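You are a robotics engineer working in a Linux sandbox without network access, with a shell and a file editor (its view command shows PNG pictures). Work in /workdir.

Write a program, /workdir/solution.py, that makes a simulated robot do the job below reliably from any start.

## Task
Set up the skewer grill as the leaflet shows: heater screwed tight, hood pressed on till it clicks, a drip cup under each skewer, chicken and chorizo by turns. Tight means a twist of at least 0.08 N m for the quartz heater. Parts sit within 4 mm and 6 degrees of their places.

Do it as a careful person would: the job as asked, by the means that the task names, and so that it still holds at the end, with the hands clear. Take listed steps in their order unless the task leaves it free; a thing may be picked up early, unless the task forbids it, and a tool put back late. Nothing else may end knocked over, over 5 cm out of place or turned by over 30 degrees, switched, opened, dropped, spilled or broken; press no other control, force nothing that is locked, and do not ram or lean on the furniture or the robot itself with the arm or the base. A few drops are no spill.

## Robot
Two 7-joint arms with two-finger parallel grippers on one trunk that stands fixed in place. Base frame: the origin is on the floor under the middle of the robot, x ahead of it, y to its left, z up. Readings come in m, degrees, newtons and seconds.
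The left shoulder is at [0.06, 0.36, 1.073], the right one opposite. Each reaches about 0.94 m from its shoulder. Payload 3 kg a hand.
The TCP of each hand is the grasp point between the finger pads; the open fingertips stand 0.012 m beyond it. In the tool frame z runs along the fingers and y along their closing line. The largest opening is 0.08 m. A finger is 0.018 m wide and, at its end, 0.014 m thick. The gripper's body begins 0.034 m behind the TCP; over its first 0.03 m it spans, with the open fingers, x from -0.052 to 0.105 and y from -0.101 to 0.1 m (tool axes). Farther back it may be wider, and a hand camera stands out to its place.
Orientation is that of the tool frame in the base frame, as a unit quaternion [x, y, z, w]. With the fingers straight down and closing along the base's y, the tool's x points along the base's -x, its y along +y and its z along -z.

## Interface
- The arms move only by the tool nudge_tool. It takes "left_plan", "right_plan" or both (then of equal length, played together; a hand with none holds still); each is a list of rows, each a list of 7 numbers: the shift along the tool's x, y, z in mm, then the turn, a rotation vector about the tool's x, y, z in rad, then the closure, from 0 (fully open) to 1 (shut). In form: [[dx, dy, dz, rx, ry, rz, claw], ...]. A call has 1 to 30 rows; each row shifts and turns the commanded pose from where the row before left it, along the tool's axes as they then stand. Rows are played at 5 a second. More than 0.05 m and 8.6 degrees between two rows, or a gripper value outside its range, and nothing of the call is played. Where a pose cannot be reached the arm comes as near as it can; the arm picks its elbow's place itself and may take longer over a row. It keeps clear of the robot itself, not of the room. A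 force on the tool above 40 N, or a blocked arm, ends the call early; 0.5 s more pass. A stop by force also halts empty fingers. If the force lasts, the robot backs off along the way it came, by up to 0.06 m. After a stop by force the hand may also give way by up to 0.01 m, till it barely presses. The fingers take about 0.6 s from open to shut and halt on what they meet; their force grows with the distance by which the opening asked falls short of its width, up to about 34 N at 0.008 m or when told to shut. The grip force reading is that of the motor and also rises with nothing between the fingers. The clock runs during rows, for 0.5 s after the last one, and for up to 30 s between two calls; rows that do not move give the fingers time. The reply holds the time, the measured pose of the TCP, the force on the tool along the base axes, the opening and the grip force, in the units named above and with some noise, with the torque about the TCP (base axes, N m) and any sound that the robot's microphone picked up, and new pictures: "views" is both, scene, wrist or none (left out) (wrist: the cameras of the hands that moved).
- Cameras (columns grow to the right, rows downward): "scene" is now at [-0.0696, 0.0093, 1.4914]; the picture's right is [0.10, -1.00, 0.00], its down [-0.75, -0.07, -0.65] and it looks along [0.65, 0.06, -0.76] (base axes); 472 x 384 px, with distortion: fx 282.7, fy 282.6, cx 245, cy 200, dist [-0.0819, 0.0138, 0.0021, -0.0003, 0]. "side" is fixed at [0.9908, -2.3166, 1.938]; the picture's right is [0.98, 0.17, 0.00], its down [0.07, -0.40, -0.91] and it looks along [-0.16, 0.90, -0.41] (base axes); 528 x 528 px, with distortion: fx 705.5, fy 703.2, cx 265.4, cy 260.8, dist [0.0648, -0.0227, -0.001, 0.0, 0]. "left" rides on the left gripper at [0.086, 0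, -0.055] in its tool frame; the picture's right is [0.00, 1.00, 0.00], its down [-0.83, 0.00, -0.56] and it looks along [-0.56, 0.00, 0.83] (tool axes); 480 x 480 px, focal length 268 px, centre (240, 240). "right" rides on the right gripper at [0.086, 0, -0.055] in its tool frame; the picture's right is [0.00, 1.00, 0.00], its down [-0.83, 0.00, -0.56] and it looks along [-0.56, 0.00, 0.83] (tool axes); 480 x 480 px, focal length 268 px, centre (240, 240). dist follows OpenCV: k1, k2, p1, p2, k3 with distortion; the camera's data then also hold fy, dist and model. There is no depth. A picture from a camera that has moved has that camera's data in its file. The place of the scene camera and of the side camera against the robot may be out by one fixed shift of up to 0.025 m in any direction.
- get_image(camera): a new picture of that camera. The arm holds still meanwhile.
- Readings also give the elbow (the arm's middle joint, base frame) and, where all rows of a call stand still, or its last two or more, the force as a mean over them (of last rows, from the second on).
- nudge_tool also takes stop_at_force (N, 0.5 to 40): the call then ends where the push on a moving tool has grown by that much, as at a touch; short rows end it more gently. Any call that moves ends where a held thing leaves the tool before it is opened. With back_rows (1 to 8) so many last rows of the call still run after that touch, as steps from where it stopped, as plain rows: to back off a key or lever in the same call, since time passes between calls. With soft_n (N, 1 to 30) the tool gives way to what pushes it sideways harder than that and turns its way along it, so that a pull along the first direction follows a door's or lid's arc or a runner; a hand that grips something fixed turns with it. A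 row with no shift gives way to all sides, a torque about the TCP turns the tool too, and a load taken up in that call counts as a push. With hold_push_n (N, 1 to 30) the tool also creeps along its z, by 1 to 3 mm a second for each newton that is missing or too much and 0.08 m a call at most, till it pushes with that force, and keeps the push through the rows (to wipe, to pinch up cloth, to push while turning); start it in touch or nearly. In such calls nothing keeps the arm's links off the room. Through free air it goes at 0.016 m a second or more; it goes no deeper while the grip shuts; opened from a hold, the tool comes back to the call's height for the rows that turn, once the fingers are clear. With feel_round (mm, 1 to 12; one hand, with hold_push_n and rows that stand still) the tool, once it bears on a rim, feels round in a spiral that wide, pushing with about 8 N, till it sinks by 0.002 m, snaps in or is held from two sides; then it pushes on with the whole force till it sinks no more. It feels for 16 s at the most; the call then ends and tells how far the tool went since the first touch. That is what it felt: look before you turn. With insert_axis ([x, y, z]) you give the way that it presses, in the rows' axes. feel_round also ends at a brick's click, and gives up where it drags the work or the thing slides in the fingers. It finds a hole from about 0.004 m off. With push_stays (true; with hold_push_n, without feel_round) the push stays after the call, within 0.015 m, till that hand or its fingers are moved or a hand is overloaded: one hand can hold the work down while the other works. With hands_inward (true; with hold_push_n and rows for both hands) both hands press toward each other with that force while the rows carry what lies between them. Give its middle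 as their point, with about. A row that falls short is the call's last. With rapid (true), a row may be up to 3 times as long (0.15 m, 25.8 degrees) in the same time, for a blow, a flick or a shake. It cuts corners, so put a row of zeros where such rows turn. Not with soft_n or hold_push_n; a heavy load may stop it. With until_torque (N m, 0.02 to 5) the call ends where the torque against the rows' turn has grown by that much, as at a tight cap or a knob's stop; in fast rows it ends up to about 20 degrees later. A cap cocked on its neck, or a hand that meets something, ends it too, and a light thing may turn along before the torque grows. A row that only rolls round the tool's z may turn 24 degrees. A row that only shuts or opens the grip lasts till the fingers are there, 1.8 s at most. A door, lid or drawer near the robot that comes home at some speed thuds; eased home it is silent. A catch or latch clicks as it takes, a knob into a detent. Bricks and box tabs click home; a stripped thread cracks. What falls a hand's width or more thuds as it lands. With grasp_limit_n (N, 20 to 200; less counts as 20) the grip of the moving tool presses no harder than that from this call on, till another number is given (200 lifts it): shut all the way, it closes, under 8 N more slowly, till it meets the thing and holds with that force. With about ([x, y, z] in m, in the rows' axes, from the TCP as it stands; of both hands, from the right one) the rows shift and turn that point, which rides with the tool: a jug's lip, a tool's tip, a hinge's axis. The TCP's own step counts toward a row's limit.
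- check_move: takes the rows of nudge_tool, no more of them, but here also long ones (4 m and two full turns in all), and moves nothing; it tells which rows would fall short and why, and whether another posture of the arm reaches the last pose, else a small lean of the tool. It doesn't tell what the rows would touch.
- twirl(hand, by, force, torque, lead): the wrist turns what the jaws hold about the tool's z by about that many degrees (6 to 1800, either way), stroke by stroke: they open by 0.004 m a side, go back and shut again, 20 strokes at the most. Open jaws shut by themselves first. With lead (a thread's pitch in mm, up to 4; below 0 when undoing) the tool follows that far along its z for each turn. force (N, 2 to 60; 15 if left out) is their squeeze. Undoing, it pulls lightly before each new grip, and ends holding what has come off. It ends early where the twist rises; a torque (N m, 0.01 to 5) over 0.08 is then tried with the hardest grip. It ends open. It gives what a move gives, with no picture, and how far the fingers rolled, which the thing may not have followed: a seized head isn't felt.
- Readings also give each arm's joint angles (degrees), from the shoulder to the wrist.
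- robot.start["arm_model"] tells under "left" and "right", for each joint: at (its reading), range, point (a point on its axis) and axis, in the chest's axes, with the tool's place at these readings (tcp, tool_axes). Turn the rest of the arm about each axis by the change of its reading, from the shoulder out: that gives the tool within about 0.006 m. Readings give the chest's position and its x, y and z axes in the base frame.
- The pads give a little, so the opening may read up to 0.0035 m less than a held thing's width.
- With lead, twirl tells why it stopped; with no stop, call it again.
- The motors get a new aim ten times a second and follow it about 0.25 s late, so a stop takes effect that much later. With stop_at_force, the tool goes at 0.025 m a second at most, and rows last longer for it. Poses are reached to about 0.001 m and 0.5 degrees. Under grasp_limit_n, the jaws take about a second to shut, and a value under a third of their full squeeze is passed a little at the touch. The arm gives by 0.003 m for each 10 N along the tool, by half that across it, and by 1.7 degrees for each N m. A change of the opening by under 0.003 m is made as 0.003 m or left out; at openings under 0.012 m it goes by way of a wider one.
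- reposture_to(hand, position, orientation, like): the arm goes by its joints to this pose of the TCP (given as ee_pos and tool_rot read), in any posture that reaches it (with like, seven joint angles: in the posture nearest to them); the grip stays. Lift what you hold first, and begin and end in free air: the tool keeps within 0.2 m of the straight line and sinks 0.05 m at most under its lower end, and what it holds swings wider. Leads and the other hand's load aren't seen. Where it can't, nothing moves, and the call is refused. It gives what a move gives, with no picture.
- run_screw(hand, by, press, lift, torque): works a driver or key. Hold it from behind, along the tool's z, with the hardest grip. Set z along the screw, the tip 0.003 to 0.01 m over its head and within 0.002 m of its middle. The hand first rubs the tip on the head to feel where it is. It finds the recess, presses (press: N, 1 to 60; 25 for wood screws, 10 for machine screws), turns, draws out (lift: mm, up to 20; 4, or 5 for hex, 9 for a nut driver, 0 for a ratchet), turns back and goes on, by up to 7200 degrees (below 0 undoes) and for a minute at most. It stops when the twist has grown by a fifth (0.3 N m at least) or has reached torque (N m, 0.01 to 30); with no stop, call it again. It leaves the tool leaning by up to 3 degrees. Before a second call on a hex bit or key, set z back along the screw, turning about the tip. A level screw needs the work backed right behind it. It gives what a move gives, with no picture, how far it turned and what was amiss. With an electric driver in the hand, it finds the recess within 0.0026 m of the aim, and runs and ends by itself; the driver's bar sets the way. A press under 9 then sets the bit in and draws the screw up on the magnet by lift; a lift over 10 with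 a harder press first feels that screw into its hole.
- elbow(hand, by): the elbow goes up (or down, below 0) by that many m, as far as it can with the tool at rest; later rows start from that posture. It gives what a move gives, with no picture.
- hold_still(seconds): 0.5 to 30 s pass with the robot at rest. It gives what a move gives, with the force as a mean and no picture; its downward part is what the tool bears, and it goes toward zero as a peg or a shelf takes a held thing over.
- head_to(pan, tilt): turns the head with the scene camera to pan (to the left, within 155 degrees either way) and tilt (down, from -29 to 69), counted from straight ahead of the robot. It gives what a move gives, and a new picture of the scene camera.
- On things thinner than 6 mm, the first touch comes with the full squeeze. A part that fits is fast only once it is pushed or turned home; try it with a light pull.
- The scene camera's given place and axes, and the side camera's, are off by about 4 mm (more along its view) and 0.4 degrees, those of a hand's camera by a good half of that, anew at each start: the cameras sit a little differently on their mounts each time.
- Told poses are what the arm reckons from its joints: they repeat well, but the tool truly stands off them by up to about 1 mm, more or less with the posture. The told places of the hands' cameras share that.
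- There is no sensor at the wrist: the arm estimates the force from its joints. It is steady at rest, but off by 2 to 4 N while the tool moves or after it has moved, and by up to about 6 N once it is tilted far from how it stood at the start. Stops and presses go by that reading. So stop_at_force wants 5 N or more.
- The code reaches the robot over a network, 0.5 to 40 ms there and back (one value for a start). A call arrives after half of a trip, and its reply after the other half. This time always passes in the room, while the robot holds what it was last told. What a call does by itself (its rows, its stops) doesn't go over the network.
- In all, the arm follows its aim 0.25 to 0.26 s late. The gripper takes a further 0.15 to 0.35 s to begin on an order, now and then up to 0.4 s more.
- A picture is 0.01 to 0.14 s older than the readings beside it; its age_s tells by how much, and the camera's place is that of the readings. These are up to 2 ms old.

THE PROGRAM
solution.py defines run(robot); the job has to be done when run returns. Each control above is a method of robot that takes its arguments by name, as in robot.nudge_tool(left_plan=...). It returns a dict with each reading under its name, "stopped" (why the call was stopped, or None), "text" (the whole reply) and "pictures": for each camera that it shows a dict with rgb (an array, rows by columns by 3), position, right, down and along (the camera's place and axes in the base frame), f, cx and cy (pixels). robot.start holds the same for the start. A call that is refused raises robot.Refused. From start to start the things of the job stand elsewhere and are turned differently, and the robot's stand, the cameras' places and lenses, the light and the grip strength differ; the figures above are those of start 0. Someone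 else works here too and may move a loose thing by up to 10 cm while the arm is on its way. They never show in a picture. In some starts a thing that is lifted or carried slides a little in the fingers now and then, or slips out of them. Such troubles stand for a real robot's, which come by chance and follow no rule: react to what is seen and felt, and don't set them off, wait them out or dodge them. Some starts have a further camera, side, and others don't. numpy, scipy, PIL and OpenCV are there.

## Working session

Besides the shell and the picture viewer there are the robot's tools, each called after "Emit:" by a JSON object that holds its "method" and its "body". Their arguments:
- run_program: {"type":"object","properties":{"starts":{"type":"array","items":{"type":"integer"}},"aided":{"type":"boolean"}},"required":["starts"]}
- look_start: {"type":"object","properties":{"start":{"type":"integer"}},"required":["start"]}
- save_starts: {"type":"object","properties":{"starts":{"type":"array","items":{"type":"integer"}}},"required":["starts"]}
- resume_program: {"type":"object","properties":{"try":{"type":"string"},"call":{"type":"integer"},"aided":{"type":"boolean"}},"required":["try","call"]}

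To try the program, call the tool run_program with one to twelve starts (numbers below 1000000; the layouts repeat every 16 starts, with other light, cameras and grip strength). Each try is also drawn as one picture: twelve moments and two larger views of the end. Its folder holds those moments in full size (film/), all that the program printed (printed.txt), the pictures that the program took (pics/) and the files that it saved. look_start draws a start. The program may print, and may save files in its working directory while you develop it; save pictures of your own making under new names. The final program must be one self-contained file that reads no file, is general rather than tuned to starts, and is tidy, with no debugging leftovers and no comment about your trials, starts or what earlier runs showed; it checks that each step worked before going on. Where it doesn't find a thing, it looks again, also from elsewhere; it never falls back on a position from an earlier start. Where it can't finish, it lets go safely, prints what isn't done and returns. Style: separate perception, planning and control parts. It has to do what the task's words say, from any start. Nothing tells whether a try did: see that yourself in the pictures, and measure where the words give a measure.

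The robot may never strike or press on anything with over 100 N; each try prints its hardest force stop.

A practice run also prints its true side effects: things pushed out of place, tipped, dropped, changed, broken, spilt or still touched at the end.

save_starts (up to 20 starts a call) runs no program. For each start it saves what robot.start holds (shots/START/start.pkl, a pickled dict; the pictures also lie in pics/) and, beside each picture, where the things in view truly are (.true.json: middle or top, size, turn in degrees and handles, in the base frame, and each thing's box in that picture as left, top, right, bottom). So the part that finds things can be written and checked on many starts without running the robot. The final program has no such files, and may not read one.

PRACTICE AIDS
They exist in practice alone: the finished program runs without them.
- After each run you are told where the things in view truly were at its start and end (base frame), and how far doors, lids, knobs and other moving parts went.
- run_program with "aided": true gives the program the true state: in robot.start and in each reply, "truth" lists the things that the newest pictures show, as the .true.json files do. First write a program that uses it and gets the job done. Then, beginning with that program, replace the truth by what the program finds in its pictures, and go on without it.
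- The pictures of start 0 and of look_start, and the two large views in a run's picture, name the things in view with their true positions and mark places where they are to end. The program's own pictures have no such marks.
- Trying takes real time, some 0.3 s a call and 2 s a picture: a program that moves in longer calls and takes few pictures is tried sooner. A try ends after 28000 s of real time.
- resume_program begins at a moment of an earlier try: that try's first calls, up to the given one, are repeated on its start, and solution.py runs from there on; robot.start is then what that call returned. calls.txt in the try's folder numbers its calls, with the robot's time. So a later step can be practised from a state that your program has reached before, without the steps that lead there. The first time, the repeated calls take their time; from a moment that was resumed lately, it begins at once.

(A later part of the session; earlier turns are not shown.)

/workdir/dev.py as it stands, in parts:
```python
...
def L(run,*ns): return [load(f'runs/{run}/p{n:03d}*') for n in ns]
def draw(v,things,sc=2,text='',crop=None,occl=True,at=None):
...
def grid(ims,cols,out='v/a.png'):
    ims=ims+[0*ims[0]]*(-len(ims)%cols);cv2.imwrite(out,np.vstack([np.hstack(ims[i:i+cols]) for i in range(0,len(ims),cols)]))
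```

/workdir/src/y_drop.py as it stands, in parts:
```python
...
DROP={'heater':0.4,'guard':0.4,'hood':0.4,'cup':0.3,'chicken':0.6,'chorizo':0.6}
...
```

Emit:
{"method": "run_program", "body": {"starts": [4,9,12,14,15,16,18,19], "aided": true}}

```text
start 4: the program ran to its end; ended at 1315 s after 611 calls; force stops 0; side effects: none; picture: runs/015_start4/film.png
truly, at the start (base frame, m): red grill base middle [0.701, -0.031, 0.779], turned -93.0 degrees; slotted heater guard middle [0.956, 0.233, 0.81], turned -108.0 degrees; drip cup middle [0.639, 0.15, 0.748], turned -93.0 degrees; chicken skewer middle [0.755, -0.251, 0.84], turned 148.0 degrees; drip cup middle [0.605, 0.234, 0.748], turned -80.0 degrees; chorizo skewer middle [0.824, -0.251, 0.84], turned -59.0 degrees; drip cup middle [0.711, 0.352, 0.748], turned -61.0 degrees; chicken skewer middle [0.754, -0.322, 0.84], turned 27.0 degrees; drip cup middle [0.733, 0.14, 0.748], turned -116.0 degrees; chorizo skewer middle [0.826, -0.319, 0.84], turned -163.0 degrees; drip cup middle [0.749, 0.228, 0.748], turned -82.0 degrees; chicken skewer middle [0.755, -0.39, 0.84], turned -23.0 degrees; drip cup middle [0.838, 0.226, 0.748], turned -82.0 degrees; chorizo skewer middle [0.823, -0.389, 0.84], turned -103.0 degrees; quartz heater middle [0.877, 0.111, 0.804], turned -127.0 degrees; guard hood middle [0.91, 0.321, 0.76], turned -122.0 degrees
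truly, at the end (base frame, m): red grill base middle [0.65, -0.032, 0.779], turned -96.0 degrees; slotted heater guard middle [0.65, -0.032, 0.854], turned 50.0 degrees; drip cup middle [0.581, -0.062, 0.792], turned -25.0 degrees; chicken skewer middle [0.766, -0.175, 0.754], turned 144.0 degrees; drip cup middle [0.712, -0.076, 0.792], turned -1.0 degrees; chorizo skewer middle [0.712, -0.075, 0.874], turned -31.0 degrees; drip cup middle [0.72, -0.001, 0.792], turned 163.0 degrees; chicken skewer middle [0.589, 0.01, 0.874], turned 32.0 degrees; drip cup middle [0.59, 0.014, 0.792], turned -82.0 degrees; chorizo skewer middle [0.581, -0.063, 0.874], turned -140.0 degrees; drip cup middle [0.659, 0.043, 0.792], turned -162.0 degrees; chicken skewer middle [0.719, 0.0, 0.874], turned 107.0 degrees; drip cup middle [0.642, -0.106, 0.792], turned -36.0 degrees; chorizo skewer middle [0.656, 0.045, 0.874], turned -169.0 degrees; quartz heater middle [0.65, -0.032, 0.848], turned 36.0 degrees; guard hood middle [0.65, -0.032, 0.936], turned -158.0 degrees

start 9: the program ran to its end; ended at 1509 s after 708 calls; force stops 0; side effects: none; picture: runs/015_start9/film.png
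truly, at the start (base frame, m): red grill base middle [0.691, -0.059, 0.779], turned -74.0 degrees; slotted heater guard middle [0.898, 0.212, 0.81], turned -79.0 degrees; drip cup middle [0.643, 0.167, 0.748], turned -94.0 degrees; chicken skewer middle [0.755, -0.251, 0.84], turned 148.0 degrees; drip cup middle [0.629, 0.245, 0.748], turned -103.0 degrees; chorizo skewer middle [0.824, -0.251, 0.84], turned -59.0 degrees; drip cup middle [0.694, 0.341, 0.748], turned -62.0 degrees; chicken skewer middle [0.754, -0.322, 0.84], turned 27.0 degrees; drip cup middle [0.803, 0.129, 0.748], turned -95.0 degrees; chorizo skewer middle [0.826, -0.319, 0.84], turned -163.0 degrees; drip cup middle [0.766, 0.215, 0.748], turned -86.0 degrees; chicken skewer middle [0.755, -0.39, 0.84], turned -23.0 degrees; drip cup middle [0.785, 0.315, 0.748], turned -90.0 degrees; chorizo skewer middle [0.823, -0.389, 0.84], turned -103.0 degrees; quartz heater middle [0.879, 0.058, 0.804], turned -83.0 degrees; guard hood middle [0.873, 0.358, 0.76], turned -73.0 degrees
truly, at the end (base frame, m): red grill base middle [0.691, -0.059, 0.779], turned -74.0 degrees; slotted heater guard middle [0.69, -0.058, 0.854], turned 18.0 degrees; drip cup middle [0.765, -0.078, 0.792], turned -14.0 degrees; chicken skewer middle [0.725, -0.074, 0.81], turned 178.0 degrees; drip cup middle [0.744, -0.005, 0.792], turned 156.0 degrees; chorizo skewer middle [0.96, 0.024, 0.754], turned -179.0 degrees; drip cup middle [0.57, -0.04, 0.765], turned -89.0 degrees; chicken skewer middle [0.617, -0.04, 0.874], turned -158.0 degrees; drip cup middle [0.639, -0.113, 0.792], turned -81.0 degrees; chorizo skewer middle [0.763, -0.078, 0.874], turned -146.0 degrees; drip cup middle [0.712, -0.133, 0.792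], turned -25.0 degrees; chicken skewer middle [0.746, -0.003, 0.874], turned -18.0 degrees; drip cup middle [0.669, 0.015, 0.792], turned -143.0 degrees; chorizo skewer middle [0.67, 0.016, 0.874], turned 98.0 degrees; quartz heater middle [0.691, -0.059, 0.848], turned 80.0 degrees; guard hood middle [0.69, -0.058, 0.936], turned -93.0 degrees

start 12: the program ran to its end; ended at 1147 s after 527 calls; force stops 0; side effects: grill skewer on the floor; picture: runs/015_start12/film.png
truly, at the start (base frame, m): red grill base middle [0.71, -0.066, 0.779], turned -80.0 degrees; slotted heater guard middle [0.968, 0.222, 0.81], turned -113.0 degrees; drip cup middle [0.621, 0.127, 0.748], turned -56.0 degrees; chicken skewer middle [0.755, -0.251, 0.84], turned 148.0 degrees; drip cup middle [0.641, 0.225, 0.748], turned -68.0 degrees; chorizo skewer middle [0.824, -0.251, 0.84], turned -59.0 degrees; drip cup middle [0.651, 0.341, 0.748], turned -115.0 degrees; chicken skewer middle [0.754, -0.322, 0.84], turned 27.0 degrees; drip cup middle [0.724, 0.138, 0.748], turned -96.0 degrees; chorizo skewer middle [0.826, -0.319, 0.84], turned -163.0 degrees; drip cup middle [0.746, 0.228, 0.748], turned -82.0 degrees; chicken skewer middle [0.755, -0.39, 0.84], turned -23.0 degrees; drip cup middle [0.878, 0.237, 0.748], turned -64.0 degrees; chorizo skewer middle [0.823, -0.389, 0.84], turned -103.0 degrees; quartz heater middle [0.879, 0.157, 0.804], turned -100.0 degrees; guard hood middle [0.778, 0.385, 0.76], turned -114.0 degrees
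truly, at the end (base frame, m): red grill base middle [0.71, -0.066, 0.779], turned -80.0 degrees; slotted heater guard middle [0.711, -0.066, 0.854], turned -141.0 degrees; drip cup middle [0.639, -0.039, 0.792], turned 86.0 degrees; chicken skewer middle [0.53, -0.32, 0.754], turned 22.0 degrees; drip cup middle [0.782, -0.093, 0.792], turned 4.0 degrees; chorizo skewer middle [0.697, 0.009, 0.874], turned -7.0 degrees; drip cup middle [0.697, 0.009, 0.792], turned 179.0 degrees; chicken skewer middle [0.769, -0.018, 0.874], turned 25.0 degrees; drip cup middle [0.723, -0.141, 0.792], turned -155.0 degrees; chorizo skewer middle [0.784, -0.09, 0.874], turned -153.0 degrees; drip cup middle [0.768, -0.018, 0.792], turned -154.0 degrees; chicken skewer middle [0.771, -0.209, 0.775], turned -45.0 degrees; drip cup middle [0.651, -0.115, 0.792], turned -34.0 degrees; chorizo skewer middle [0.228, -0.16, 0.014], turned -122.0 degrees; quartz heater middle [0.71, -0.066, 0.848], turned 58.0 degrees; guard hood middle [0.711, -0.066, 0.936], turned -154.0 degrees

start 14: the program ran to its end; ended at 1140 s after 584 calls; force stops 0; side effects: none; picture: runs/015_start14/film.png
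truly, at the start (base frame, m): red grill base middle [0.697, -0.065, 0.779], turned -74.0 degrees; slotted heater guard middle [0.887, 0.212, 0.81], turned -89.0 degrees; drip cup middle [0.692, 0.124, 0.748], turned -90.0 degrees; chicken skewer middle [0.755, -0.251, 0.84], turned 148.0 degrees; drip cup middle [0.651, 0.227, 0.748], turned -83.0 degrees; chorizo skewer middle [0.824, -0.251, 0.84], turned -59.0 degrees; drip cup middle [0.666, 0.335, 0.748], turned -74.0 degrees; chicken skewer middle [0.754, -0.322, 0.84], turned 27.0 degrees; drip cup middle [0.779, 0.126, 0.748], turned -75.0 degrees; chorizo skewer middle [0.826, -0.319, 0.84], turned -163.0 degrees; drip cup middle [0.746, 0.232, 0.748], turned -81.0 degrees; chicken skewer middle [0.755, -0.39, 0.84], turned -23.0 degrees; drip cup middle [0.845, 0.343, 0.748], turned -73.0 degrees; chorizo skewer middle [0.823, -0.389, 0.84], turned -103.0 degrees; quartz heater middle [0.858, 0.119, 0.804], turned -61.0 degrees; guard hood middle [0.924, 0.331, 0.76], turned -80.0 degrees
truly, at the end (base frame, m): red grill base middle [0.697, -0.066, 0.779], turned -74.0 degrees; slotted heater guard middle [0.698, -0.065, 0.854], turned -113.0 degrees; drip cup middle [0.719, -0.139, 0.792], turned -84.0 degrees; chicken skewer middle [0.715, -0.139, 0.874], turned 159.0 degrees; drip cup middle [0.771, -0.085, 0.792], turned -16.0 degrees; chorizo skewer middle [0.647, -0.12, 0.874], turned -41.0 degrees; drip cup middle [0.75, -0.01, 0.792], turned 179.0 degrees; chicken skewer middle [0.622, -0.048, 0.874], turned 51.0 degrees; drip cup middle [0.624, -0.047, 0.792], turned -33.0 degrees; chorizo skewer middle [0.772, -0.082, 0.874], turned -156.0 degrees; drip cup middle [0.644, -0.121, 0.792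], turned -40.0 degrees; chicken skewer middle [0.75, -0.01, 0.874], turned -11.0 degrees; drip cup middle [0.676, 0.008, 0.792], turned -133.0 degrees; chorizo skewer middle [0.677, 0.009, 0.874], turned -115.0 degrees; quartz heater middle [0.697, -0.066, 0.848], turned 78.0 degrees; guard hood middle [0.698, -0.065, 0.936], turned -132.0 degrees

start 15: the program ran to its end; ended at 1746 s after 719 calls; force stops 0; side effects: grill skewer on the floor; picture: runs/015_start15/film.png
truly, at the start (base frame, m): red grill base middle [0.731, -0.068, 0.779], turned -72.0 degrees; slotted heater guard middle [0.945, 0.22, 0.81], turned -66.0 degrees; drip cup middle [0.705, 0.137, 0.748], turned -102.0 degrees; chicken skewer middle [0.755, -0.251, 0.84], turned 148.0 degrees; drip cup middle [0.602, 0.13, 0.748], turned -90.0 degrees; chorizo skewer middle [0.824, -0.251, 0.84], turned -59.0 degrees; drip cup middle [0.646, 0.223, 0.748], turned -106.0 degrees; chicken skewer middle [0.754, -0.322, 0.84], turned 27.0 degrees; drip cup middle [0.799, 0.122, 0.748], turned -82.0 degrees; chorizo skewer middle [0.826, -0.319, 0.84], turned -163.0 degrees; drip cup middle [0.809, 0.236, 0.748], turned -94.0 degrees; chicken skewer middle [0.755, -0.39, 0.84], turned -23.0 degrees; drip cup middle [0.685, 0.335, 0.748], turned -69.0 degrees; chorizo skewer middle [0.823, -0.389, 0.84], turned -103.0 degrees; quartz heater middle [0.87, 0.17, 0.804], turned -73.0 degrees; guard hood middle [0.884, 0.328, 0.76], turned -62.0 degrees
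truly, at the end (base frame, m): red grill base middle [0.731, -0.068, 0.779], turned -72.0 degrees; slotted heater guard middle [0.732, -0.074, 0.866], turned 162.0 degrees; drip cup middle [0.753, -0.139, 0.792], turned -96.0 degrees; chicken skewer middle [0.654, -0.05, 0.874], turned 165.0 degrees; drip cup middle [0.805, -0.085, 0.792], turned 170.0 degrees; chorizo skewer middle [0.807, -0.083, 0.874], turned -39.0 degrees; drip cup middle [0.783, -0.011, 0.792], turned 162.0 degrees; chicken skewer middle [0.783, -0.009, 0.874], turned 44.0 degrees; drip cup middle [0.799, 0.122, 0.748], turned -82.0 degrees; chorizo skewer middle [0.708, 0.005, 0.874], turned -158.0 degrees; drip cup middle [0.679, -0.124, 0.792], turned -45.0 degrees; chicken skewer middle [0.336, -0.132, 0.014], turned 137.0 degrees; drip cup middle [0.708, 0.006, 0.792], turned -156.0 degrees; chorizo skewer middle [0.674, -0.195, 0.754], turned 48.0 degrees; quartz heater middle [0.731, -0.068, 0.848], turned 90.0 degrees; guard hood middle [0.884, 0.328, 0.76], turned -62.0 degrees

start 16: the program ran to its end; ended at 1560 s after 619 calls; force stops 0; side effects: grill skewer on the floor; picture: runs/015_start16/film.png
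truly, at the start (base frame, m): red grill base middle [0.712, -0.048, 0.779], turned -83.0 degrees; slotted heater guard middle [0.951, 0.162, 0.81], turned -89.0 degrees; drip cup middle [0.655, 0.143, 0.748], turned -70.0 degrees; chicken skewer middle [0.755, -0.251, 0.84], turned 148.0 degrees; drip cup middle [0.7, 0.23, 0.748], turned -76.0 degrees; chorizo skewer middle [0.824, -0.251, 0.84], turned -59.0 degrees; drip cup middle [0.586, 0.228, 0.748], turned -112.0 degrees; chicken skewer middle [0.754, -0.322, 0.84], turned 27.0 degrees; drip cup middle [0.798, 0.141, 0.748], turned -105.0 degrees; chorizo skewer middle [0.826, -0.319, 0.84], turned -163.0 degrees; drip cup middle [0.82, 0.231, 0.748], turned -89.0 degrees; chicken skewer middle [0.755, -0.39, 0.84], turned -23.0 degrees; drip cup middle [0.685, 0.309, 0.748], turned -84.0 degrees; chorizo skewer middle [0.823, -0.389, 0.84], turned -103.0 degrees; quartz heater middle [0.914, 0.103, 0.804], turned -94.0 degrees; guard hood middle [0.882, 0.36, 0.76], turned -51.0 degrees
truly, at the end (base frame, m): red grill base middle [0.712, -0.048, 0.779], turned -83.0 degrees; slotted heater guard middle [0.916, 0.009, 0.766], turned -11.0 degrees; drip cup middle [0.643, -0.018, 0.792], turned -62.0 degrees; chicken skewer middle [0.359, -0.058, 0.014], turned 129.0 degrees; drip cup middle [0.721, -0.124, 0.792], turned -35.0 degrees; chorizo skewer middle [0.702, 0.028, 0.874], turned -41.0 degrees; drip cup middle [0.782, -0.077, 0.792], turned -58.0 degrees; chicken skewer middle [0.775, -0.004, 0.874], turned 38.0 degrees; drip cup middle [0.651, -0.094, 0.792], turned -98.0 degrees; chorizo skewer middle [0.841, -0.161, 0.754], turned 147.0 degrees; drip cup middle [0.702, 0.028, 0.792],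 turned -153.0 degrees; chicken skewer middle [0.644, -0.015, 0.874], turned -176.0 degrees; drip cup middle [0.774, -0.002, 0.792], turned 173.0 degrees; chorizo skewer middle [0.699, -0.073, 0.806], turned 66.0 degrees; quartz heater middle [0.712, -0.048, 0.848], turned 62.0 degrees; guard hood middle [0.882, 0.36, 0.76], turned -51.0 degrees

start 18: the program ran to its end; ended at 1753 s after 671 calls; force stops 0; side effects: none; picture: runs/015_start18/film.png
truly, at the start (base frame, m): red grill base middle [0.734, -0.049, 0.779], turned -77.0 degrees; slotted heater guard middle [0.884, 0.232, 0.81], turned -87.0 degrees; drip cup middle [0.664, 0.138, 0.748], turned -87.0 degrees; chicken skewer middle [0.755, -0.251, 0.84], turned 148.0 degrees; drip cup middle [0.624, 0.225, 0.748], turned -94.0 degrees; chorizo skewer middle [0.824, -0.251, 0.84], turned -59.0 degrees; drip cup middle [0.623, 0.325, 0.748], turned -105.0 degrees; chicken skewer middle [0.754, -0.322, 0.84], turned 27.0 degrees; drip cup middle [0.76, 0.149, 0.748], turned -93.0 degrees; chorizo skewer middle [0.826, -0.319, 0.84], turned -163.0 degrees; drip cup middle [0.797, 0.229, 0.748], turned -84.0 degrees; chicken skewer middle [0.755, -0.39, 0.84], turned -23.0 degrees; drip cup middle [0.719, 0.361, 0.748], turned -108.0 degrees; chorizo skewer middle [0.823, -0.389, 0.84], turned -103.0 degrees; quartz heater middle [0.861, 0.141, 0.804], turned -78.0 degrees; guard hood middle [0.875, 0.324, 0.76], turned -70.0 degrees
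truly, at the end (base frame, m): red grill base middle [0.734, -0.049, 0.779], turned -77.0 degrees; slotted heater guard middle [0.735, -0.049, 0.854], turned -110.0 degrees; drip cup middle [0.806, -0.071, 0.792], turned 36.0 degrees; chicken skewer middle [0.658, -0.025, 0.874], turned 139.0 degrees; drip cup middle [0.683, -0.056, 0.793], turned -18.0 degrees; chorizo skewer middle [0.676, -0.101, 0.874], turned -41.0 degrees; drip cup middle [0.789, 0.003, 0.792], turned 177.0 degrees; chicken skewer middle [0.786, 0.002, 0.874], turned 39.0 degrees; drip cup middle [0.679, -0.101, 0.804], turned -42.0 degrees; chorizo skewer middle [0.807, -0.072, 0.874], turned -157.0 degrees; drip cup middle [0.717, 0.025, 0.792], turned -114.0 degrees; chicken skewer middle [0.828, -0.181, 0.776], turned 58.0 degrees; drip cup middle [0.751, -0.122, 0.792], turned -95.0 degrees; chorizo skewer middle [0.716, 0.025, 0.874], turned -88.0 degrees; quartz heater middle [0.734, -0.049, 0.848], turned 70.0 degrees; guard hood middle [0.735, -0.049, 0.936], turned -104.0 degrees

start 19: the program ran to its end; ended at 1162 s after 457 calls; force stops 0; side effects: none; picture: runs/015_start19/film.png
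truly, at the start (base frame, m): red grill base middle [0.699, -0.047, 0.779], turned -81.0 degrees; slotted heater guard middle [0.884, 0.209, 0.81], turned -82.0 degrees; drip cup middle [0.652, 0.132, 0.748], turned -105.0 degrees; chicken skewer middle [0.755, -0.251, 0.84], turned 148.0 degrees; drip cup middle [0.618, 0.234, 0.748], turned -95.0 degrees; chorizo skewer middle [0.824, -0.251, 0.84], turned -59.0 degrees; drip cup middle [0.676, 0.35, 0.748], turned -110.0 degrees; chicken skewer middle [0.754, -0.322, 0.84], turned 27.0 degrees; drip cup middle [0.796, 0.142, 0.748], turned -94.0 degrees; chorizo skewer middle [0.826, -0.319, 0.84], turned -163.0 degrees; drip cup middle [0.701, 0.267, 0.748], turned -113.0 degrees; chicken skewer middle [0.755, -0.39, 0.84], turned -23.0 degrees; drip cup middle [0.794, 0.246, 0.748], turned -63.0 degrees; chorizo skewer middle [0.823, -0.389, 0.84], turned -103.0 degrees; quartz heater middle [0.861, 0.123, 0.804], turned -95.0 degrees; guard hood middle [0.902, 0.347, 0.76], turned -82.0 degrees
truly, at the end (base frame, m): red grill base middle [0.699, -0.047, 0.779], turned -81.0 degrees; slotted heater guard middle [0.719, 0.167, 0.765], turned 163.0 degrees; drip cup middle [0.758, 0.002, 0.792], turned 160.0 degrees; chicken skewer middle [0.627, -0.016, 0.874], turned 18.0 degrees; drip cup middle [0.769, -0.074, 0.792], turned -41.0 degrees; chorizo skewer middle [0.772, -0.073, 0.874], turned -36.0 degrees; drip cup middle [0.71, -0.122, 0.792], turned 89.0 degrees; chicken skewer middle [0.76, 0.004, 0.874], turned 33.0 degrees; drip cup middle [0.796, 0.142, 0.748], turned -94.0 degrees; chorizo skewer middle [0.641, -0.092, 0.874], turned -146.0 degrees; drip cup middle [0.688, 0.029, 0.792],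 turned -119.0 degrees; chicken skewer middle [0.782, -0.22, 0.764], turned -20.0 degrees; drip cup middle [0.794, 0.246, 0.748], turned -63.0 degrees; chorizo skewer middle [0.687, 0.028, 0.874], turned -98.0 degrees; quartz heater middle [0.699, -0.047, 0.848], turned 50.0 degrees; guard hood middle [0.902, 0.347, 0.76], turned -82.0 degrees
```

```bash
cd /workdir; cat > sm.sh <<'EOF'
for f in runs/$1*/log.txt; do echo "== $f"; grep -E "Setback|DROP|\] GIVEUP|TRUTH|UNSEEN|SHORT|ELBOW|Not done|Trace|Error|NEW|to table|END|lean ([1-9][0-9]+) to|PUSH" $f | grep -v "was let go" | sed -E 's/Setback in putting on the /SB /; s/ +/ /g; s/\.[0-9]( |\])/\1/g; s/ short 0//; s/ early 0.0$//; s/^\[[0-9]+ (p[0-9]+) c[0-9]+\]/\1/' | awk '{k=$0; sub(/^p[0-9]+ /,"",k); if(!(k in s)){print}; s[k]=1}' | cut -c1-${2:-150} | head -${3:-40}; done
EOF
bash sm.sh 015
```

```text
== runs/015_start12/log.txt
p44 DROP hood row 23/42 foot [680 94 787]
p50 NEW hood [681 102 759] lean 0 az -168 err [-0 0 -0] tilt 0
p60 DROP cup row 21/61 foot [697 19 925]
p66 NEW cup [781 56 747] lean 0 az 165 err [ 0 -0 -0] tilt 0
p84 DROP cup row 30/45 foot [ 612 -139 838]
p90 NEW cup [ 609 -238 747] lean 0 az 95 err [ 0 -0 -0] tilt 0
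p124 DROP chicken row 18/41 foot [ 789 -285 912]
p130 TRUTH unfound chicken [0.771, -0.209, 0.775] 74
p133 NEW chicken [ 771 -208 774. ] lean 73 az 100 err [ 0 0 -1. ] tilt 74
p143 DROP chicken row 15/29 foot [ 702 -179 818]
p149 NEW chicken [ 533 -331 739] lean 90 az -67 err [ 3 -11 -14] tilt 90
p149 TRUTH unfound chicken [0.53, -0.32, 0.754] 90
p149 GIVEUP putting on the chicken on spindle 5 the chicken cannot be taken as it lies
p149 GIVEUP putting on the chicken on spindle 1 the chicken cannot be taken as it lies
p151 DROP chorizo row 36/49 foot [602 -61 843]
p157 TRUTH unfound chorizo [0.228, -0.16, 0.014] 90
p185 GIVEUP putting on the chorizo on spindle 6 no chorizo is in sight
p185 END cpu 157 {'left': array([ 2.2, -1.5, -4]), 'right': array([-1. , 1.1, 1. ])}
== runs/015_start14/log.txt
p60 DROP cup row 9/54 foot [739 322 775]
p66 NEW cup [739 319 747] lean 0 az -174 err [-0 1 -0] tilt 0
p74 SHORT right hand out of reach, approached as far as the arm can row 2 (row 2: the arm would meet the other arm; short by 0.004 m and 0 degrees) [3
p74 SHORT right hand out of reach, approached as far as the arm can row 1 (row 1: the arm would meet the other arm; short by 0.005 m and 0 degrees) [3
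SB cup on spindle 1: the arm does not reach its aim
p138 DROP chorizo row 11/59 foot [ 741 -434 775]
p144 NEW chorizo [ 647 -429 750] lean 88 az -175 err [-2 -1 -3] tilt 90
p144 TRANSFER chorizo to table right cost 1 from [ 647 -429 750] lean 88 to [ 752 -389 840. ] lean 0 hold 0 tilt -60 az 12>168
p145 ELBOW right [0.256, -0.5359, 1.2659]
p146 ELBOW right [0.2551, -0.5382, 1.2651]
p146 ELBOW right [0.254, -0.541, 1.2641]
p146 ELBOW right [0.2549, -0.539, 1.2637]
p164 carry_out chorizo v2 UNSEEN 0.16 err [-73 -70 0. ] tilt 1
p170 NEW chorizo [ 773 -499 749] lean 89 az -13 err [ 2 -2 -4] tilt 90
p170 TRANSFER chorizo to table right cost 0 from [ 773 -499 749] lean 89 to [ 580. -340. 755.] lean 90 hold 0 tilt 102 az 354>0
p178 TRANSFER chorizo on spindle 4 right cost 8 from [ 581 -341 753. ] lean 91 to [676 7 873] lean 0 hold 0 tilt 55 az 6>18
p202 END cpu 145 {'left': array([ 0.5, -0.8, 2]), 'right': array([-0. , 1.4, 3])}
== runs/015_start15/log.txt
p34 DROP guard row 24/40 foot [694 69 814]
p40 TRUTH unfound guard [0.678, 0.184, 0.765] 92
p46 NEW guard [677 184 760] lean 86 az -117 err [-0 0 -4] tilt 92
p46 TRANSFER guard left cost 6 from [677 184 760] lean 86 to [731 -67 852] lean 0 hold 0 tilt 55.004 az 240>330
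SB guard: the hand met something on its way to the guard
p53 TRANSFER guard left cost 13 from [676 184 760] lean 86 to [731 -67 852] lean 0 hold 0 tilt 40.008 az 246>330
p67 carry_out guard v2 UNSEEN 0.50 err [ 3 5. -13] tilt 180
p73 TRUTH unfound guard [0.727, -0.073, 0.866] 180
p84 NEW guard [798 121 685] lean 179 az -140 err [ 71 194 -180] tilt 180
p84 GIVEUP putting on the guard the guard cannot be taken as it lies
p96 DROP cup row 15/34 foot [663 176 775]
p102 NEW cup [660 181 746] lean 0 az -101 err [-0 -0 -1] tilt 0
p102 TRUTH unfound guard [0.731, -0.074, 0.866] 180
p102 TRUTH unfound cup [0.799, 0.122, 0.748] 0
p106 NEW cup [819 240 733] lean 39 az -155 err [ 10 4 -14] tilt 0
p124 DROP cup row 15/38 foot [670 203 771]
p130 NEW cup [675. 207. 747] lean 0 az -133 err [-1. 1. -0] tilt 0
p130 NEW cup [822 689 740] lean 89 az -15 err [ 13 453 -7] tilt 0
p130 TRUTH unfound guard [0.732, -0.074, 0.866] 180
p146 GIVEUP putting on the cup on spindle 5 the cup cannot be taken as it lies
p148 DROP chicken row 30/47 foot [ 614 -121 800]
p154 TRUTH unfound chicken [0.336, -0.132, 0.014] 90
p182 GIVEUP putting on the chicken on spindle 1 no chicken is in sight
p184 DROP chorizo row 19/49 foot [ 689 -289 797]
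p190 NEW chorizo [ 672 -193 750] lean 88 az 139 err [-1 1 -3] tilt 90
p217 DROP chorizo row 21/30 foot [ 708 -143 830]
p223 NEW cup [799 121 745] lean 0 az -175 err [ 0 -0 -2] tilt 0
p223 TRUTH unfound chorizo [0.776, -0.106, 0.824] 75
p226 NEW chorizo [ 776 -105 823] lean 76 az 25 err [ 0 0 -0] tilt 75
p232 TRANSFER chorizo to table right cost 15 from [ 776 -105 823] lean 76 to [670. 170. 754] lean 90 hold 0 tilt 96 az 66>180
p240 TRANSFER chorizo on spindle 2 right cost 2 from [669 171 751] lean 89 to [806 -84. 873] lean 0 hold 0 tilt 55 az 180>36
p264 GIVEUP putting on the chorizo on spindle 6 the chorizo cannot be taken as it lies
p264 END cpu 736 {'left': array([-3.1, -1.2, -5]), 'right': array([0.6, 0.9, 1])}
== runs/015_start16/log.txt
p34 DROP guard row 11/34 foot [798 105 789]
p40 TRUTH unfound guard [0.915, 0.009, 0.766] 92
p49 NEW guard [916 9 760] lean 93 az -101 err [ 1 0 -5] tilt 92
p49 GIVEUP putting on the guard the guard cannot be taken as it lies
p59 DROP cup row 19/30 foot [729 93 807]
p65 NEW cup [726 95 747] lean 0 az 160 err [-0 0 -0] tilt 0
p77 reach cup v1 UNSEEN 0.03 err [-0 0 0] tilt 0
SB cup on spindle 3: the cup is not where it was
p83 NEW cup [693. 371 747] lean 0 az -137 err [-1. 0 -0] tilt 0
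p136 DROP chicken row 28/41 foot [ 774 -140 870]
p142 TRUTH unfound chicken [0.74, 0.018, 0.805] 101
p151 NEW guard [916 9. 759] lean 94 az -101 err [ 1 0. -6] tilt 92
p161 DROP chicken row 27/34 foot [624 -92. 830]
p167 TRUTH unfound chicken [0.291, 0.028, 0.032] 69
p173 NEW chicken [741 19 801] lean 102 az 77 err [ 1 1 -3] tilt 101
p179 TRUTH unfound chicken [0.294, 0.028, 0.031] 69
p179 TRANSFER chicken on spindle 5 left cost 3 from [739 19 805. ] lean 102 to [642 -17 873] lean 0 hold 0 tilt 55 az 78>336
p189 GIVEUP putting on the chicken on spindle 1 no chicken is in sight
p191 DROP chorizo row 27/49 foot [ 692 -158 825. ]
p197 TRUTH unfound chicken [0.359, -0.058, 0.014] 90
p197 TRUTH unfound chorizo [0.698, -0.073, 0.806] 87
p203 NEW chorizo [697 -72 804] lean 86 az 159 err [-0 0 -1] tilt 87
p219 DROP chorizo row 24/34 foot [ 722 -162 822]
p225 TRUTH unfound chorizo [0.841, -0.161, 0.754] 90
p228 NEW chorizo [ 842 -161 750] lean 90 az 57 err [ 1 -0 -3] tilt 90
p234 GIVEUP putting on the chorizo on spindle 2 the chorizo cannot be taken as it lies
p234 GIVEUP putting on the chorizo on spindle 6 the chorizo cannot be taken as it lies
p234 END cpu 401 {'left': array([ 0.6, 1.5, -0]), 'right': array([0.8, 1.3, 5])}
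== runs/015_start18/log.txt
p6 TRUTH unfound cup [0.664, 0.138, 0.748] 0
p6 TRUTH unfound cup [0.76, 0.149, 0.748] 0
p6 TRUTH unfound cup [0.797, 0.229, 0.748] 0
p6 TRUTH unfound heater [0.861, 0.141, 0.804] 0
p12 NEW cup [810 694 742] lean 89 az -15 err [ 91 333 -5] tilt 0
p12 TRUTH unfound cup [0.624, 0.225, 0.748] 0
p12 TRUTH unfound cup [0.623, 0.325, 0.748] 0
p26 NEW heater [861 140 803] lean 0 az -154 err [ 0 -0 -0] tilt 0
p26 NEW cup [622 325 748. ] lean 0 az 177 err [-0 0 -0. ] tilt 0
p26 NEW cup [624. 224 747] lean 0 az 68 err [-0. -0 -0] tilt 0
p26 NEW cup [664 138 747] lean 0 az -147 err [ 0 0 -0] tilt 0
p26 NEW cup [760 149 746] lean 0 az -175 err [ 0 0 -1] tilt 0
p26 NEW cup [797. 229 747. ] lean 0 az -178 err [-0. 0 -1. ] tilt 0
SB heater: the heater left the fingers
p34 NEW heater [847 136 803] lean 0 az -163 err [ 0 -0 -0] tilt 0
p58 DROP hood row 1/45 foot [874 324 755]
p64 NEW hood [872 324 759] lean 0 az -140 err [-1 0 -0] tilt 0
p74 DROP cup row 26/49 foot [716 -19 992]
p80 TRUTH unfound cup [0.684, -0.056, 0.793] 3
p86 NEW cup [683 -55 792. ] lean 1 az 150 err [-0 0 -1. ] tilt 3
p92 SHORT right hand out of reach, approached as far as the arm can row 1 (row 1: the arm is stretched; short by 0.003 m and 0 degrees) [4.5, 84.2, 44
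p104 TRANSFER cup to table left cost 0 from [719 361 745] lean 0 to [580. 50. 747] lean 0 hold 0 tilt 15 az 0>330
p136 carry_out cup v2 UNSEEN 0.37 err [ -0 -0 -12] tilt 13
p142 NEW cup [792 655 739] lean 86 az 143 err [ 75 630 -52] tilt 0
p142 TRUTH unfound cup [0.679, -0.101, 0.804] 13
p154 GIVEUP putting on the cup on spindle 6 no cup is in sight
p154 GIVEUP putting on the cup on spindle 5 no cup is in sight
p156 DROP chicken row 32/45 foot [ 750. -117 842]
p162 TRUTH unfound chicken [0.828, -0.181, 0.776] 110
p165 NEW cup [ 510 -253 741] lean 89 az 180 err [-168 -152 -62] tilt 13
p165 NEW chicken [ 828 -182 774] lean 111 az -40 err [ 0 -1 -1] tilt 110
p165 NEW cup [683 -56. 792] lean 3 az -112 err [-0 0. -0] tilt 3
p175 DROP chicken row 16/32 foot [ 688 -162 808]
p181 TRUTH unfound chicken [0.74, -0.236, 0.854] 16
p184 NEW cup [ 409 -152 740] lean 90 az 59 err [-269 -51 -63] tilt 13
p184 NEW chicken [ 744. -238. 855] lean 19 az 138 err [ 4. -2. 1] tilt 16
p184 TRUTH unfound cup [0.683, -0.056, 0.793] 3
p190 TRANSFER chicken on spindle 5 left cost 0 from [ 741 -237 854] lean 18 to [661 -27 873] lean 0 hold 0 tilt 20 az 318>330
p198 GIVEUP putting on the chicken on spindle 1 the chicken cannot be taken as it lies
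p200 DROP chorizo row 16/52 foot [ 700 -320 789]
== runs/015_start19/log.txt
p34 DROP guard row 18/33 foot [709 76 850]
p40 TRUTH unfound guard [0.717, 0.167, 0.766] 92
p46 NEW guard [813 164 686. ] lean 157 az 50 err [ 96 -2 -80. ] tilt 92
p46 GIVEUP putting on the guard the guard cannot be taken as it lies
p56 DROP cup row 11/59 foot [663 265 806]
p62 NEW cup [813 699. 739] lean 90 az -15 err [112 432. -8] tilt 0
p62 TRUTH unfound cup [0.665, 0.272, 0.759] 29
p62 TRUTH unfound cup [0.701, 0.267, 0.748] 0
p65 NEW cup [700 267 747. ] lean 0 az 127 err [-0 0 -1. ] tilt 0
p65 NEW guard [792 245 684] lean 180 az -168 err [ 75 78 -81] tilt 92
p74 reach cup v1 UNSEEN 0.47 err [-0 0 -1. ] tilt 0
SB cup on spindle 1: the cup is not where it was
p80 TRUTH unfound cup [0.794, 0.246, 0.748] 0
p83 NEW cup [700 267 747. ] lean 0 az 153 err [-0 0 -1. ] tilt 0
p83 NEW cup [664 272 757] lean 27 az 172 err [-0 0 -1] tilt 29
p83 TRANSFER cup on spindle 1 left cost 4 from [664 272 757] lean 27 to [ 709 -121 791] lean 0 hold 0 tilt -30 short -0 az 348>210 early 0.008
p99 GIVEUP putting on the cup on spindle 6 the cup cannot be taken as it lies
p99 GIVEUP putting on the cup on spindle 5 the cup cannot be taken as it lies
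p101 DROP chicken row 31/44 foot [ 750. -149 836]
p107 TRUTH unfound guard [0.719, 0.167, 0.765] 92
p107 TRUTH unfound chicken [0.754, -0.198, 0.815] 29
p110 NEW chicken [ 754 -198 814] lean 28 az -87 err [ 0 -0 -0] tilt 29
p120 DROP chicken row 41/47 foot [645 -69 844]
p126 NEW chicken [587 79 747] lean 86 az 91 err [ 0 0 -6] tilt 90
p126 TRUTH unfound chicken [0.782, -0.22, 0.764] 78
p132 NEW cup [793. 246 746] lean 0 az 165 err [-1. 0 -1] tilt 0
p132 NEW chicken [ 798 -233 746] lean 85 az -62 err [ 16 -13 -17] tilt 78
p132 NEW guard [718 167 763] lean 91 az 80 err [-0 0 -1] tilt 92
p132 TRANSFER chicken on spindle 5 left cost 3 from [586 80 752] lean 90 to [627 -18 873] lean 0 hold 0 tilt 55 az 84>318
p138 SHORT left hand out of reach, approached as far as the arm can row 2 (row 2: joint 6 at its end (1 is at the shoulder); short by 0.009 m and 0 de
p140 GIVEUP putting on the chicken on spindle 1 the chicken cannot be taken as it lies
p164 END cpu 397 {'left': array([1.2, 0.7, 1]), 'right': array([ 2. , -1.1, 1])}
== runs/015_start4/log.txt
p10 calibrate base v1 UNSEEN 0.11 err [50 0 0] tilt 0
Setback in finding the parts: the base has moved
p16 find_base base v6 UNSEEN 0.06 err [49 -0 1] tilt 0
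p44 DROP guard row 19/43 foot [716 174 832]
p50 TRUTH unfound guard [0.708, 0.29, 0.766] 92
p54 NEW guard [707 292. 765] lean 91 az 47 err [-0 2. -0] tilt 92
p54 TRANSFER guard left cost 15 from [707 292. 765] lean 91 to [650 -30 853. ] lean 0 hold 0 tilt 55.008 az 42>318
p122 DROP chicken row 31/44 foot [ 691 -136 814]
p128 TRUTH unfound chicken [0.683, -0.049, 0.809] 82
p134 NEW chicken [683 -46 809. ] lean 83 az 67 err [0 2 0. ] tilt 82
p134 TRANSFER chicken on spindle 3 left cost 11 from [683 -46 809. ] lean 83 to [719 0 873] lean 0 hold 0 tilt 35.004 az 60>294
p146 DROP chicken row 5/39 foot [ 753 -320 799]
p152 NEW chicken [ 756 -316 839] lean 2 az 91 err [ 1 0 -0] tilt 3
p162 DROP chicken row 14/27 foot [ 687. -186 783]
p168 NEW chicken [ 768 -176 747] lean 87 az 58 err [ 3 1 -6] tilt 90
p168 GIVEUP putting on the chicken on spindle 1 the chicken cannot be taken as it lies
p170 DROP chorizo row 7/60 foot [ 814 -382. 798]
p176 NEW chorizo [ 718 -342 747] lean 89 az 177 err [ 2 -1 -14] tilt 100
p176 TRUTH unfound chorizo [0.716, -0.341, 0.762] 100
p176 TRANSFER chorizo on spindle 4 right cost 8 from [ 718 -342 747] lean 89 to [658 44 873] lean 0 hold 0 tilt 55 az 180>0
p194 DROP chorizo row 9/36 foot [ 773 -277 799]
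p200 NEW chorizo [ 681 -260 749] lean 87 az 173 err [ 0 0 -4] tilt 90
p200 TRANSFER chorizo on spindle 2 right cost 4 from [ 681 -260 749] lean 87 to [712 -75 873] lean 0 hold 0 tilt 55 az 168>54
p216 END cpu 195 {'left': array([-0.5, 0.5, 1]), 'right': array([-0.4, 1.4, 0])}
== runs/015_start9/log.txt
p34 DROP guard row 7/40 foot [809 204. 780]
p40 TRUTH unfound guard [0.899, 0.185, 0.766] 92
p43 NEW guard [898 185 764] lean 91 az -13 err [-0 0 -1] tilt 92
p43 TRANSFER guard to table left cost 0 from [898 185 764] lean 91 to [700. 470. 765] lean 92 hold 2 tilt 108 az 348>0
p51 TRANSFER guard to table left cost 7 from [700 470 765] lean 92 to [610. 380. 810] lean 0 hold 1 tilt -60 az 186>318
p71 DROP hood row 13/46 foot [708 267 830]
p77 NEW hood [707 269 760] lean 0 az 171 err [-2 0 0] tilt 0
p87 DROP cup row 4/42 foot [644 162. 762]
p93 NEW cup [641 161 748] lean 0 az -65 err [-1 -0 0] tilt 0
p111 TRANSFER cup to table left cost 0 from [691. 340 748] lean 0 to [580. 80. 748] lean 0 hold 0 tilt 15 az 0>330
p121 SHORT right hand out of reach, approached as far as the arm can row 3 (row 3: joint 5, 6 at its end (1 is at the shoulder); short by 0.011 m and 
p123 SHORT right hand out of reach, approached as far as the arm can row 2 (row 2: joint 5, 6 at its end (1 is at the shoulder); short by 0.008 m and 
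p123 SHORT right hand out of reach, approached as far as the arm can row 3 (row 3: joint 5, 6 at its end (1 is at the shoulder); short by 0.007 m and 
p123 SHORT right hand out of reach, approached as far as the arm can row 2 (row 2: joint 5, 6 at its end (1 is at the shoulder); short by 0.006 m and 
p123 SHORT right hand out of reach, approached as far as the arm can row 2 (row 2: joint 5, 6 at its end (1 is at the shoulder); short by 0.006 m and 
SB cup on spindle 1: the arm does not reach its aim
p123 SHORT right hand out of reach, approached as far as the arm can row 12 (row 12: joint 6, 7 at its end (1 is at the shoulder); short by 0.005 m an
p123 SHORT right hand out of reach, approached as far as the arm can row 3 (row 3: joint 6, 7 at its end (1 is at the shoulder); short by 0.005 m and 
p123 SHORT right hand out of reach, approached as far as the arm can row 3 (row 3: joint 6, 7 at its end (1 is at the shoulder); short by 0.004 m and 
p123 SHORT right hand out of reach, approached as far as the arm can row 3 (row 3: joint 6, 7 at its end (1 is at the shoulder); short by 0.005 m and 
p123 SHORT right hand out of reach, approached as far as the arm can row 3 (row 3: joint 6, 7 at its end (1 is at the shoulder); short by 0.004 m and 
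p123 SHORT right hand out of reach, approached as far as the arm can row 2 (row 2: joint 6, 7 at its end (1 is at the shoulder); short by 0.004 m and 
p123 SHORT right hand out of reach, approached as far as the arm can row 3 (row 3: joint 6, 7 at its end (1 is at the shoulder); short by 0.005 m and 
p129 NEW cup [814 694 740] lean 87 az -23 err [ 29 379 -7] tilt 0
p129 TRUTH unfound cup [0.57, -0.04, 0.765] 73
p129 TRANSFER cup to table left cost 0 from [764 215 746] lean 1 to [580. 80. 748] lean 0 hold 0 tilt 15 az 348>330
p133 <genexpr> base v1 UNSEEN 0.61 err [-0 -0 -0] tilt 0
p161 GIVEUP putting on the cup on spindle 5 the cup cannot be taken as it lies
p171 DROP chicken row 22/34 foot [ 670 -166 831]
p177 NEW chicken [ 554 -262 749] lean 85 az 135 err [-2 0 -4] tilt 90
p177 TRANSFER chicken on spindle 5 left cost 2 from [ 554 -262 749] lean 85 to [616 -41 874. ] lean 0 hold 0 tilt 50 az 132>324
p187 DROP chicken row 17/22 foot [ 693 -156 823]
p193 TRUTH unfound chicken [0.725, -0.074, 0.81] 96
p196 NEW chicken [721 -70 817] lean 86 az 70 err [-3 3 7] tilt 96
p196 GIVEUP putting on the chicken on spindle 1 the chicken cannot be taken as it lies
p198 DROP chorizo row 30/58 foot [ 702 -191 801. ]
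p204 NEW chorizo [ 608 -294 751] lean 88 az 135 err [-2 0 -2] tilt 90
p204 TRANSFER chorizo on spindle 4 left cost 3 from [ 608 -294 751] lean 88 to [669. 13 874] lean 0 hold 0 tilt 55 az 126>318
p222 DROP chorizo row 24/27 foot [761 -78 855]
p228 TRUTH unfound chorizo [0.96, 0.024, 0.754] 90
```

```bash
cd /workdir && grep -h "left the fingers \[" runs/015*/log.txt; grep -h "find guard" runs/015*/log.txt | grep -v " p6 " | head -20; cat > t.py <<'EOF'
from dev import *
ims=[]
for r,c in ((19,[0.717,0.167,0.766]),(15,[0.678,0.184,0.765])):
    vs=L(f'015_start{r}',*range(35,44))
    ims+=[draw(v,[],2,crop=190,at=c) for v in vs if v.h=='left'][:4]
grid(ims,4)
EOF
python t.py
```

```text
[200 p28 c72]    call setback the heater left the fingers [806.6 129.8 890.8]
[294 p40 c110]      find guard 0/1 leans 1 1s 0.29 0.28 0.23
[294 p40 c110]      find guard 0/1 leans 1 2s 0.42 0.41 0.40
[328 p46 c123]      find guard 0/1 leans 1 1s 0.27 0.25 0.24
[328 p46 c123]      find guard 0/1 leans 1 5s 0.47 0.35 0.34
[328 p46 c123]      find guard 1/1 leans 16 36s 0.70 0.67 0.63
[491 p73 c200]      find guard 0/1 leans 1 1s 0.41 0.30 0.27
[491 p73 c200]      find guard 0/1 leans 1 2s 0.36 0.35 0.23
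[520 p78 c211]      find guard 0/1 leans 1 1s 0.30 0.24 0.17
[520 p78 c211]      find guard 0/1 leans 1 3s 0.29 0.28 0.27
[520 p78 c211]      find guard 0/1 leans 16 15s 0.61 0.57 0.55
[572 p84 c225]      find guard 0/1 leans 1 1s 0.45 0.30 0.24
[572 p84 c225]      find guard 0/1 leans 1 6s 0.41 0.39 0.38
[572 p84 c225]      find guard 1/1 leans 16 17s 0.69 0.57 0.55
[1125 p166 c457]      find guard 0/1 leans 1 1s 0.34 0.32 0.26
[1125 p166 c457]      find guard 0/1 leans 1 11s 0.57 0.47 0.44
[1125 p166 c457]      find guard 0/1 leans 16 72s 0.56 0.54 0.50
[1270 p190 c526]      find guard 0/1 leans 1 1s 0.31 0.29 0.20
[1270 p190 c526]      find guard 0/1 leans 1 4s 0.38 0.15 0.00
[1294 p193 c534]      find guard 0/1 leans 1 1s 0.31 0.29 0.17
[1294 p193 c534]      find guard 0/1 leans 1 6s 0.40 0.40 0.33
```

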